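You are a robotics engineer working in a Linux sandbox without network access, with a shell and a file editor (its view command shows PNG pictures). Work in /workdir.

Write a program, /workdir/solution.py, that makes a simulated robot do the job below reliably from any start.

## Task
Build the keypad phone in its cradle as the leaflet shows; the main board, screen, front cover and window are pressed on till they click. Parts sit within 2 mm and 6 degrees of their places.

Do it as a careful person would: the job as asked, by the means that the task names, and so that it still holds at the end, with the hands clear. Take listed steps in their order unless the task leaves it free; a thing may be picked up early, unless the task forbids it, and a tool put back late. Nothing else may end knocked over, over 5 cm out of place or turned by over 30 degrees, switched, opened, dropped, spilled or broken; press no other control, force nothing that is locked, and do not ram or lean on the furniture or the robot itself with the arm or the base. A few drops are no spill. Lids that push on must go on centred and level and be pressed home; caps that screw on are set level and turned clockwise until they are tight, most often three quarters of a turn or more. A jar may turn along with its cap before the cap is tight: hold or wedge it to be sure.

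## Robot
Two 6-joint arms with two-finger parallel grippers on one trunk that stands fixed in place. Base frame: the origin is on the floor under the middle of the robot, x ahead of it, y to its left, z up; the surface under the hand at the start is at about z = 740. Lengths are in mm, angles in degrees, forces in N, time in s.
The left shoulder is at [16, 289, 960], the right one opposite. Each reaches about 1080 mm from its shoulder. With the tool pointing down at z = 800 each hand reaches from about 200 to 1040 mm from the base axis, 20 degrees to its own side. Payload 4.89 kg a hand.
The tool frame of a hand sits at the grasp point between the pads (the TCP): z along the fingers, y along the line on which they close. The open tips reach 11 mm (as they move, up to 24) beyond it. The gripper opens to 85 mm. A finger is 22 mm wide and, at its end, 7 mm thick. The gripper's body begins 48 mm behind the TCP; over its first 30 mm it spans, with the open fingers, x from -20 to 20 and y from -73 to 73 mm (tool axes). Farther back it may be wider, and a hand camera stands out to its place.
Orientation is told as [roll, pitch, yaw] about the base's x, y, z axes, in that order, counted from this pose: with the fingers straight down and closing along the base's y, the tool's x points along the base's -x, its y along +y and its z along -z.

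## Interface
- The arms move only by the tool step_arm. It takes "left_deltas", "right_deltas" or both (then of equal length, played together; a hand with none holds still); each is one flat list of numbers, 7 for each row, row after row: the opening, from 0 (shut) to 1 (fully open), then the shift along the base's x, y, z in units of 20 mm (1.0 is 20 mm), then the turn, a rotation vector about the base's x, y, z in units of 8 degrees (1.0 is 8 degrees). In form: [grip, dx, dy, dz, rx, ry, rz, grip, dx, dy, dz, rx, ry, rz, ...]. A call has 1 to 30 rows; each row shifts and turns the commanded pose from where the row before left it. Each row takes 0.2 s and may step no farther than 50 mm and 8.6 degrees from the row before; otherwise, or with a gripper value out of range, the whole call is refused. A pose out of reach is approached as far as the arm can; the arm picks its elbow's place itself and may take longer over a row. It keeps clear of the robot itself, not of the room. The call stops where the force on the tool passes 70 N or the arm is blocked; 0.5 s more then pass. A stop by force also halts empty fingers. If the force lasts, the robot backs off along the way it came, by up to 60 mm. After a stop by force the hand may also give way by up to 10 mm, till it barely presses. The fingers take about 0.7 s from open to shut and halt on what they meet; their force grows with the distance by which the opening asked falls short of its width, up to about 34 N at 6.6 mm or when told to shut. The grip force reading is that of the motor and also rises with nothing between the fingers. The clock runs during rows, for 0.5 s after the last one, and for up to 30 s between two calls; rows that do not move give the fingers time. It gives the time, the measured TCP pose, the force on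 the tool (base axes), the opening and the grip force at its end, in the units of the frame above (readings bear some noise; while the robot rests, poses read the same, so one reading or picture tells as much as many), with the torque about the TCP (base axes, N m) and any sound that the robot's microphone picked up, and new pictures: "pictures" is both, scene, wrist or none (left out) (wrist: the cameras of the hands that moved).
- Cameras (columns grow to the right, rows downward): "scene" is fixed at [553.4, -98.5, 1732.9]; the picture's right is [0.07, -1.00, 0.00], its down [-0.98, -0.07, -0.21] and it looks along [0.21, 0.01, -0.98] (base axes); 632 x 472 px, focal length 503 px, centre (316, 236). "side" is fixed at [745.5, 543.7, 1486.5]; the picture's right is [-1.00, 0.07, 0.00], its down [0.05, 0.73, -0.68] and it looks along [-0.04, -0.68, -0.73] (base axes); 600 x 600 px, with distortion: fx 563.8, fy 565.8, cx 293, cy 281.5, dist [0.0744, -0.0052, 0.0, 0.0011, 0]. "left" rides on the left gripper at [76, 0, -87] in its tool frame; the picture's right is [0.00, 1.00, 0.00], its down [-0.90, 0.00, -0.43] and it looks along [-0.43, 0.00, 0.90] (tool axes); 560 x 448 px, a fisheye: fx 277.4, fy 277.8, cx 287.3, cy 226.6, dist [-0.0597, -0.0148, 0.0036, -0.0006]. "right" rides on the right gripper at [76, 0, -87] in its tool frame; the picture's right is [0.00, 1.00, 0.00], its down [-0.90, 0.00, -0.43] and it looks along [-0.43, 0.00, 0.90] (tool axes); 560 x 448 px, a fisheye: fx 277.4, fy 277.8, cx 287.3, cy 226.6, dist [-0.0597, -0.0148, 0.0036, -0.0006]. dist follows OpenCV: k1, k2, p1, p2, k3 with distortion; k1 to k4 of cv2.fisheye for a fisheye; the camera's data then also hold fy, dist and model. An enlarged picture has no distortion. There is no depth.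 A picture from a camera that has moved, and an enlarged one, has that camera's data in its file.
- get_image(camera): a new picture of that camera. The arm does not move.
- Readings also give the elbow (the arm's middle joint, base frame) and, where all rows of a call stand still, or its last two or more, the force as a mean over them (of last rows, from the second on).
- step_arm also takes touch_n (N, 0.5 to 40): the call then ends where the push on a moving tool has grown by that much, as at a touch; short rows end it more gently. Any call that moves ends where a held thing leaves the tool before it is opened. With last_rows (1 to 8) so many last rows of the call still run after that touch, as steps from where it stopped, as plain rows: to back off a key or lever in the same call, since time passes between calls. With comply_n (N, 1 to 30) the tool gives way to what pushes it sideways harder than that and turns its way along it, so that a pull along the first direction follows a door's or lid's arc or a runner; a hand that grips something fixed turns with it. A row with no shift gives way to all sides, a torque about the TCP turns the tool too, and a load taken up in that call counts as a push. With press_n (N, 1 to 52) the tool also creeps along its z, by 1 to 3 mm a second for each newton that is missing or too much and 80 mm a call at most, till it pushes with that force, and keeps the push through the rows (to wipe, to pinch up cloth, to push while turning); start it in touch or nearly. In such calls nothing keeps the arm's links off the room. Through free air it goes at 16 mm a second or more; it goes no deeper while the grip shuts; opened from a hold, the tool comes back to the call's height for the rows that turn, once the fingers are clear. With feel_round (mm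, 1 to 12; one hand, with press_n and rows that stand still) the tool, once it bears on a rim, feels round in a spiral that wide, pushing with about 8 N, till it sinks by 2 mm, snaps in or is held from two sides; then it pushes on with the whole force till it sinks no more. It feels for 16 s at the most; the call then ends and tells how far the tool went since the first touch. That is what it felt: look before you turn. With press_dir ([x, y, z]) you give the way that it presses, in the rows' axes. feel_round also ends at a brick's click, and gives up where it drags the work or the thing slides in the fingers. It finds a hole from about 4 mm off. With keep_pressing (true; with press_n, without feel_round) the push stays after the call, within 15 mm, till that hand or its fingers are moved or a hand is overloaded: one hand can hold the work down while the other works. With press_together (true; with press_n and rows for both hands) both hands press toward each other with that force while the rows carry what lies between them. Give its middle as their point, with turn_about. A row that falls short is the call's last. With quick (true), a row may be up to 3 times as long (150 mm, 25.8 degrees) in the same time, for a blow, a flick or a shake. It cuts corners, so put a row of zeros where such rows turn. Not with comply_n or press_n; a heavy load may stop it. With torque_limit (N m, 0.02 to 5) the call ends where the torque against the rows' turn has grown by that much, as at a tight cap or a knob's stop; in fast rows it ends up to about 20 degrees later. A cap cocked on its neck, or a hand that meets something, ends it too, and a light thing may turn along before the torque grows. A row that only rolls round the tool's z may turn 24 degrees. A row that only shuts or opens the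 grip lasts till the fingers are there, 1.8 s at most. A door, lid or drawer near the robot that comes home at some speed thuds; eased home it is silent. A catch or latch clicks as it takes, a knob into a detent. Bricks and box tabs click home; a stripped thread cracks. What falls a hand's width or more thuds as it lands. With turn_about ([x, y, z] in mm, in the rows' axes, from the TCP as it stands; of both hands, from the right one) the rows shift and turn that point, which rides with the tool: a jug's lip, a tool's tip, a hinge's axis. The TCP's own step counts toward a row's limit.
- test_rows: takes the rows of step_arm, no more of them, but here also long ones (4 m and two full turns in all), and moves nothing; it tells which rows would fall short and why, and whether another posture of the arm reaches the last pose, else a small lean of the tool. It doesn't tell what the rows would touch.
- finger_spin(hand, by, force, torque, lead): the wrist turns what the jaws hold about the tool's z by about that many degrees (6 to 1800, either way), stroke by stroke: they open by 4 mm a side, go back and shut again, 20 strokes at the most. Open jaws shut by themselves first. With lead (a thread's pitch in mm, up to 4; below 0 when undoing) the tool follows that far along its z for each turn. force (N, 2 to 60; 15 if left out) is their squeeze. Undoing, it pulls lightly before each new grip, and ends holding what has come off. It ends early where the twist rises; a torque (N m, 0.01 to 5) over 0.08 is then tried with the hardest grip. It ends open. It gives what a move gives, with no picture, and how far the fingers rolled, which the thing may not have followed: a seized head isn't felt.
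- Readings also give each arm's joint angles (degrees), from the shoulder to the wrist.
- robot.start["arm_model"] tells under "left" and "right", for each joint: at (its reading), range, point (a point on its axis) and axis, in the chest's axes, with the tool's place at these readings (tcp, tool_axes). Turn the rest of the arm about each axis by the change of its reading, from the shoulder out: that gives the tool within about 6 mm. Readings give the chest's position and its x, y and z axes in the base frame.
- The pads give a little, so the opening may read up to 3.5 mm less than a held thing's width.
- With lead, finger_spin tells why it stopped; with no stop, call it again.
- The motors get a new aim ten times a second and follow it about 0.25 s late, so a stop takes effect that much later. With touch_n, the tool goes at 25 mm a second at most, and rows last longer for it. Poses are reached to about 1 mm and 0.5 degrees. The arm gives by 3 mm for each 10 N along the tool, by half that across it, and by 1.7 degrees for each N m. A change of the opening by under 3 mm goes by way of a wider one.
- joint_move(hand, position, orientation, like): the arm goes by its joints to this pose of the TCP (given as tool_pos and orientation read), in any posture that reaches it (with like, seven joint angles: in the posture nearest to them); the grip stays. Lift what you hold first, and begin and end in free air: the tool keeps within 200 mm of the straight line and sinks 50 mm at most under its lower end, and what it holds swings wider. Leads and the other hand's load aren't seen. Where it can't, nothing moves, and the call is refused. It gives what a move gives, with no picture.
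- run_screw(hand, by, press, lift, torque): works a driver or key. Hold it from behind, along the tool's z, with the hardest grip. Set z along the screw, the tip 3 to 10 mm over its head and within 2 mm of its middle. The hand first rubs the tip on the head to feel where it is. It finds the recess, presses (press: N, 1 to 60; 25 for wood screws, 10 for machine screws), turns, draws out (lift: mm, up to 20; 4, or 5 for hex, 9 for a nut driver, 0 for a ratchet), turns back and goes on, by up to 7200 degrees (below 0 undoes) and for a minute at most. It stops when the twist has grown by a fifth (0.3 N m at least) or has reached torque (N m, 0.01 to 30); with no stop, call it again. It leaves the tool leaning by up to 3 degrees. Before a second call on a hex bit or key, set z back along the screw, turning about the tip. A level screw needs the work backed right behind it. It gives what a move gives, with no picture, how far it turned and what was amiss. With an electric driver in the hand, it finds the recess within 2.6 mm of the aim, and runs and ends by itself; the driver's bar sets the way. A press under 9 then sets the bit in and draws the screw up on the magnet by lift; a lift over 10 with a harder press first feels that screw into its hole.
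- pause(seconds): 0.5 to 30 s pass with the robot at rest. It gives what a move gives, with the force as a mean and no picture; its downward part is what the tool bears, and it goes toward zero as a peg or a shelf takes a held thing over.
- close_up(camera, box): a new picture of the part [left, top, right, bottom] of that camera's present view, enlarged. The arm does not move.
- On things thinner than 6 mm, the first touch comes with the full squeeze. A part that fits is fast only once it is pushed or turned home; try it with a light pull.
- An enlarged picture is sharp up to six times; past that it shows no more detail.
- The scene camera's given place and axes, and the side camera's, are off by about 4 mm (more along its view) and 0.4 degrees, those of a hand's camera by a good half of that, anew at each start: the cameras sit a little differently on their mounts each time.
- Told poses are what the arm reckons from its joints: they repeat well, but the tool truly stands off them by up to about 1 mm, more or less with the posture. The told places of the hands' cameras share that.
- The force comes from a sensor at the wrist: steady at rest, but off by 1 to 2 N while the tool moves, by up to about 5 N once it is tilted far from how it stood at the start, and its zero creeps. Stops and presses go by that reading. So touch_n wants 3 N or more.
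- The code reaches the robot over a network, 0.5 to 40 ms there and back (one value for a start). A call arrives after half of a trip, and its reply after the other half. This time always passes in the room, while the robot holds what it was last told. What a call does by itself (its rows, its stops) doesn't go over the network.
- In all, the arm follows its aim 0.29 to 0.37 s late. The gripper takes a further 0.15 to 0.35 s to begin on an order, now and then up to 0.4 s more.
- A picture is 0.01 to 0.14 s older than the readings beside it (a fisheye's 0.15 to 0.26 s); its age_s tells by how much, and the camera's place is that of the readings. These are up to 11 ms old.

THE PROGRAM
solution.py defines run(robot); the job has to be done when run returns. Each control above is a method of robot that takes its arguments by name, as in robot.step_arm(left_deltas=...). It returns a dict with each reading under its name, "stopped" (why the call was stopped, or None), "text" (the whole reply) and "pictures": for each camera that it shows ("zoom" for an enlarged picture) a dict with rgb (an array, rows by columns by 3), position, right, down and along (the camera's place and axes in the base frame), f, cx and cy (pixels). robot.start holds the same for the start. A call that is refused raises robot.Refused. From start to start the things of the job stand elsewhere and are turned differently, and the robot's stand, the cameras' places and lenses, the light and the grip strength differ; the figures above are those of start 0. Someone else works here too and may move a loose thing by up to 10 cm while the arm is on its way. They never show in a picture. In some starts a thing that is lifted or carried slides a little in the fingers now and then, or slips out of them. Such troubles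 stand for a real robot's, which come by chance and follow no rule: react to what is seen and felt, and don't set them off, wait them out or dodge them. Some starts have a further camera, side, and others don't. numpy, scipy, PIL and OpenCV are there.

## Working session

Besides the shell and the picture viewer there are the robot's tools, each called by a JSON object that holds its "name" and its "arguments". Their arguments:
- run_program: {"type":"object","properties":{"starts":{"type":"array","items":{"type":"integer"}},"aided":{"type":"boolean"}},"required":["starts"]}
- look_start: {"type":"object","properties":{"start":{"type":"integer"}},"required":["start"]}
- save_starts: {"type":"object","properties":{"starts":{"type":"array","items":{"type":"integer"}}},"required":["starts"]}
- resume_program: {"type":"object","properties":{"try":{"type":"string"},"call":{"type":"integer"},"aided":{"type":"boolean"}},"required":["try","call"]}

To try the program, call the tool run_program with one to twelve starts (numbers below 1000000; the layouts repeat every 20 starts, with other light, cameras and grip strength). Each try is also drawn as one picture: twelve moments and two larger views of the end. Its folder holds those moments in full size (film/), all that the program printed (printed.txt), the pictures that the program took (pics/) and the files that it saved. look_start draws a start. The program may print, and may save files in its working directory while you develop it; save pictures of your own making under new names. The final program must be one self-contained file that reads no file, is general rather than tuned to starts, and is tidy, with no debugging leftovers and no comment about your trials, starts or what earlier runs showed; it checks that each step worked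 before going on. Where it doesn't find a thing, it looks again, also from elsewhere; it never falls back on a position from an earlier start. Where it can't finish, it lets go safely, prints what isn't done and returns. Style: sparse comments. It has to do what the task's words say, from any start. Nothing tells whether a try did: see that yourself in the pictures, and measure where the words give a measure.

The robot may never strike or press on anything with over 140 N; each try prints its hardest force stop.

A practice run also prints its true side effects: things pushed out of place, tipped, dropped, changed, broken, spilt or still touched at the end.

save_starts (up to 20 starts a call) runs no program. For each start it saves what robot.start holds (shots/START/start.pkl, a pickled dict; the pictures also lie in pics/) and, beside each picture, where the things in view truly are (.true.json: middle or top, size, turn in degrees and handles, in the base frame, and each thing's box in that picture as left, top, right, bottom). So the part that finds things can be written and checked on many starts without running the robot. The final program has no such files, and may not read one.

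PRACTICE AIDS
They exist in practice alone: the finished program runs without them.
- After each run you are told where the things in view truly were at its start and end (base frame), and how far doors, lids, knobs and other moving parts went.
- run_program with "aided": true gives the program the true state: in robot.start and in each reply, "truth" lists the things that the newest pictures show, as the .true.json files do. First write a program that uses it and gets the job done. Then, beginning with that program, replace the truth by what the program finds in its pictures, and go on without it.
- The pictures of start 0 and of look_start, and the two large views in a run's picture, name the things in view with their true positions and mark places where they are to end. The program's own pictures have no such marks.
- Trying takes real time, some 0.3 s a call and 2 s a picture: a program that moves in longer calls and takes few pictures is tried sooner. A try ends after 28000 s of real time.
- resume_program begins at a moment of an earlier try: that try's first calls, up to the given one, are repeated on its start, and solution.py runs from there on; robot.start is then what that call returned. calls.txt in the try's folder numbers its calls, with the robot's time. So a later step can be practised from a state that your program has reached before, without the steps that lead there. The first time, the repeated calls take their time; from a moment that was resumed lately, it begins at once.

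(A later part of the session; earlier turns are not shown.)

View /workdir/v/a.png

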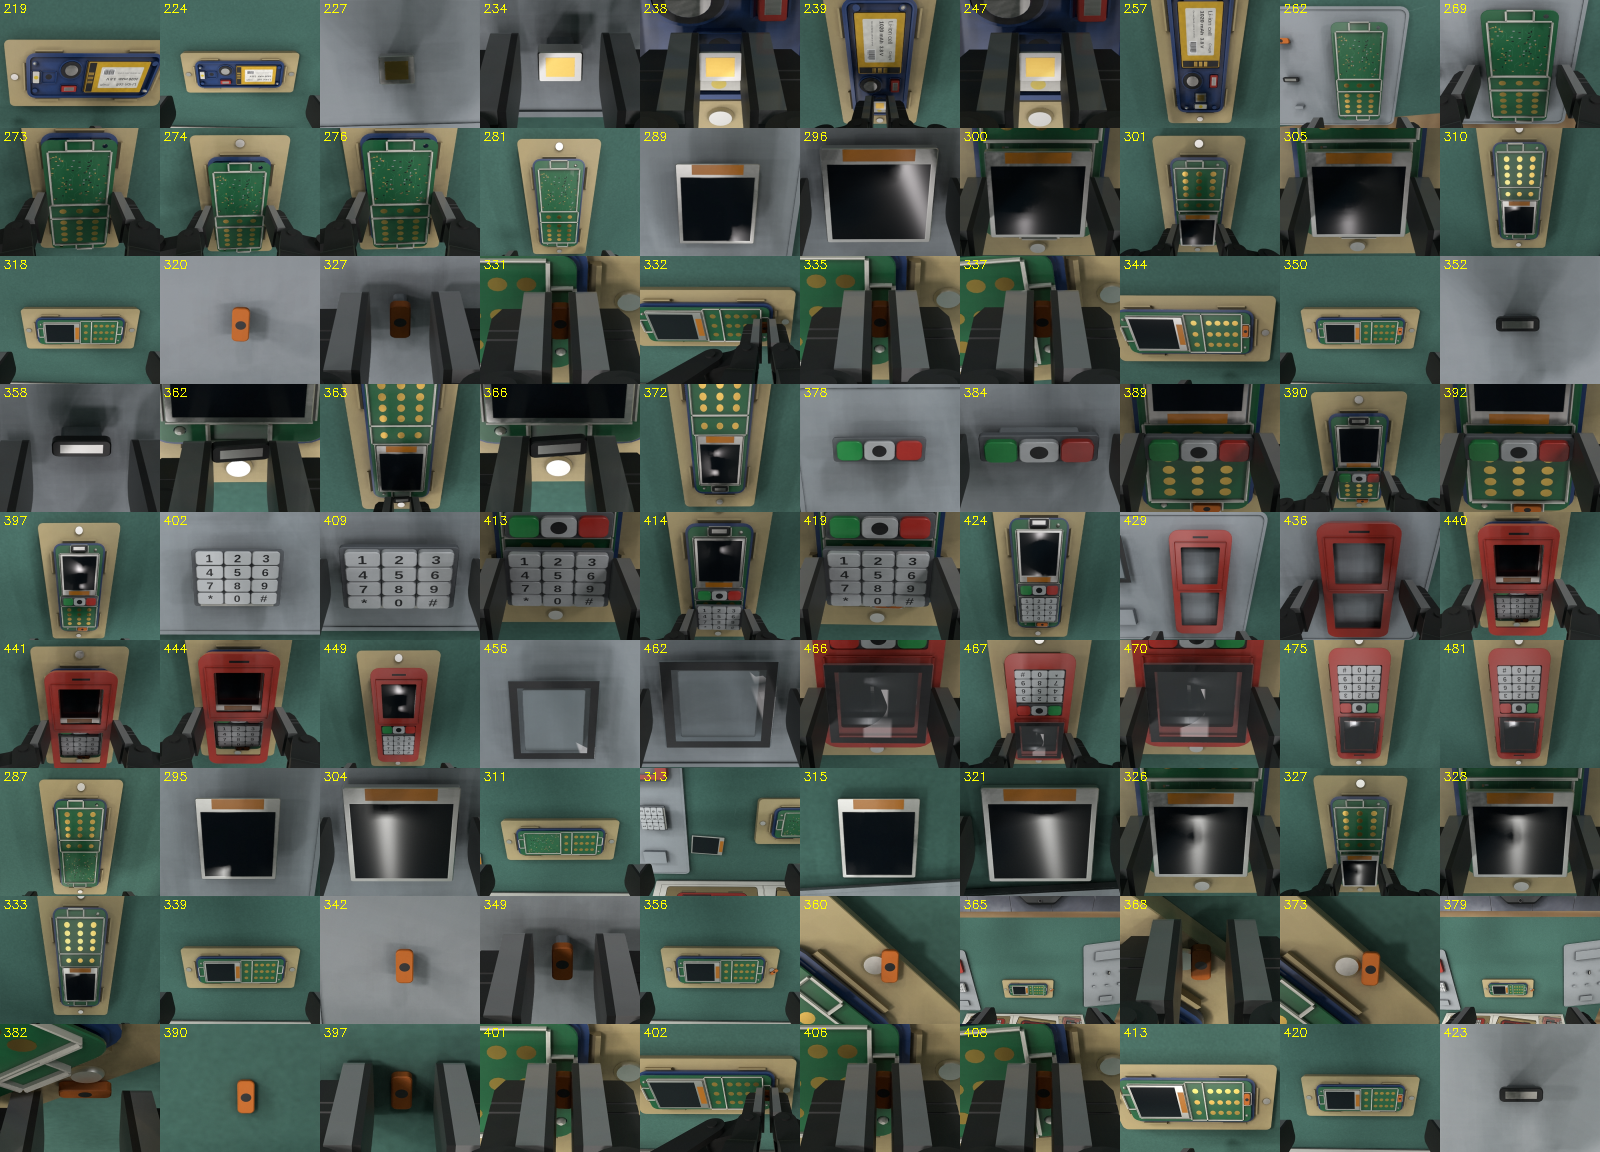

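```bash
cd /workdir && python3 - <<'E'
import cv2,numpy as np
p='runs/067_start103/pics/'
ims=[cv2.imread(p+f'{n}_zoom.png') for n in (257,424)]
ims=[cv2.resize(i,(int(i.shape[1]*760/i.shape[0]),760),interpolation=cv2.INTER_CUBIC) for i in ims]
cv2.imwrite('v/a.png',np.hstack(ims))
E
cmp solution.py runs/067_start120/solution.py && echo same; cat runs/067_start*/printed.txt | sed -E 's/row [0-9]+ \([a-z]+ hand\)/row/' | sort | uniq -c
```

```text
same
     12 The phone is built.
      4 Trouble: stopped in row: the held thing left the tool.
      1 Trouble: the fingers missed the microphone.
      1 Trouble: the front cover is not between the fingers.
      1 Trouble: the front cover was not where it had been.
```

View /workdir/v/a.png

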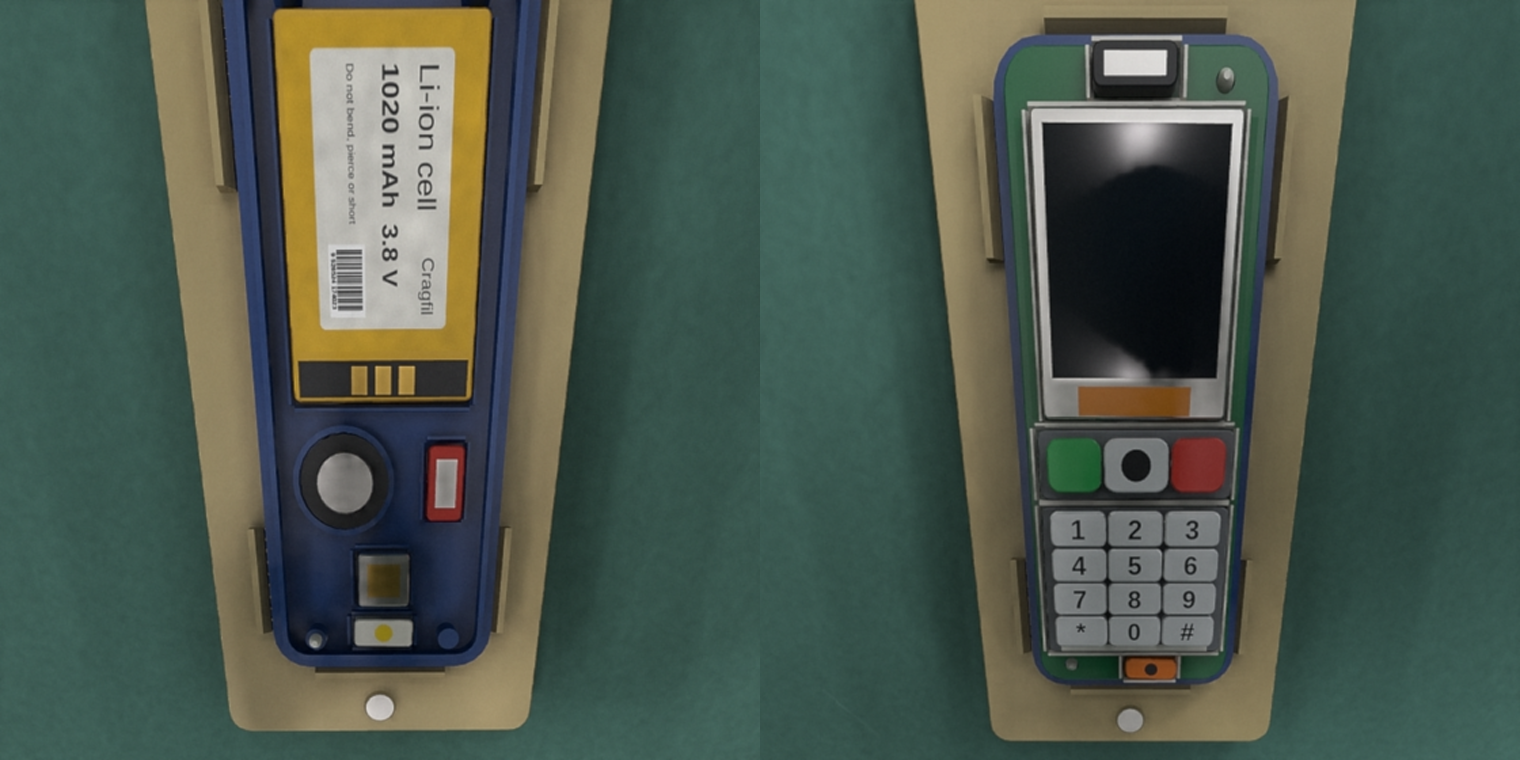

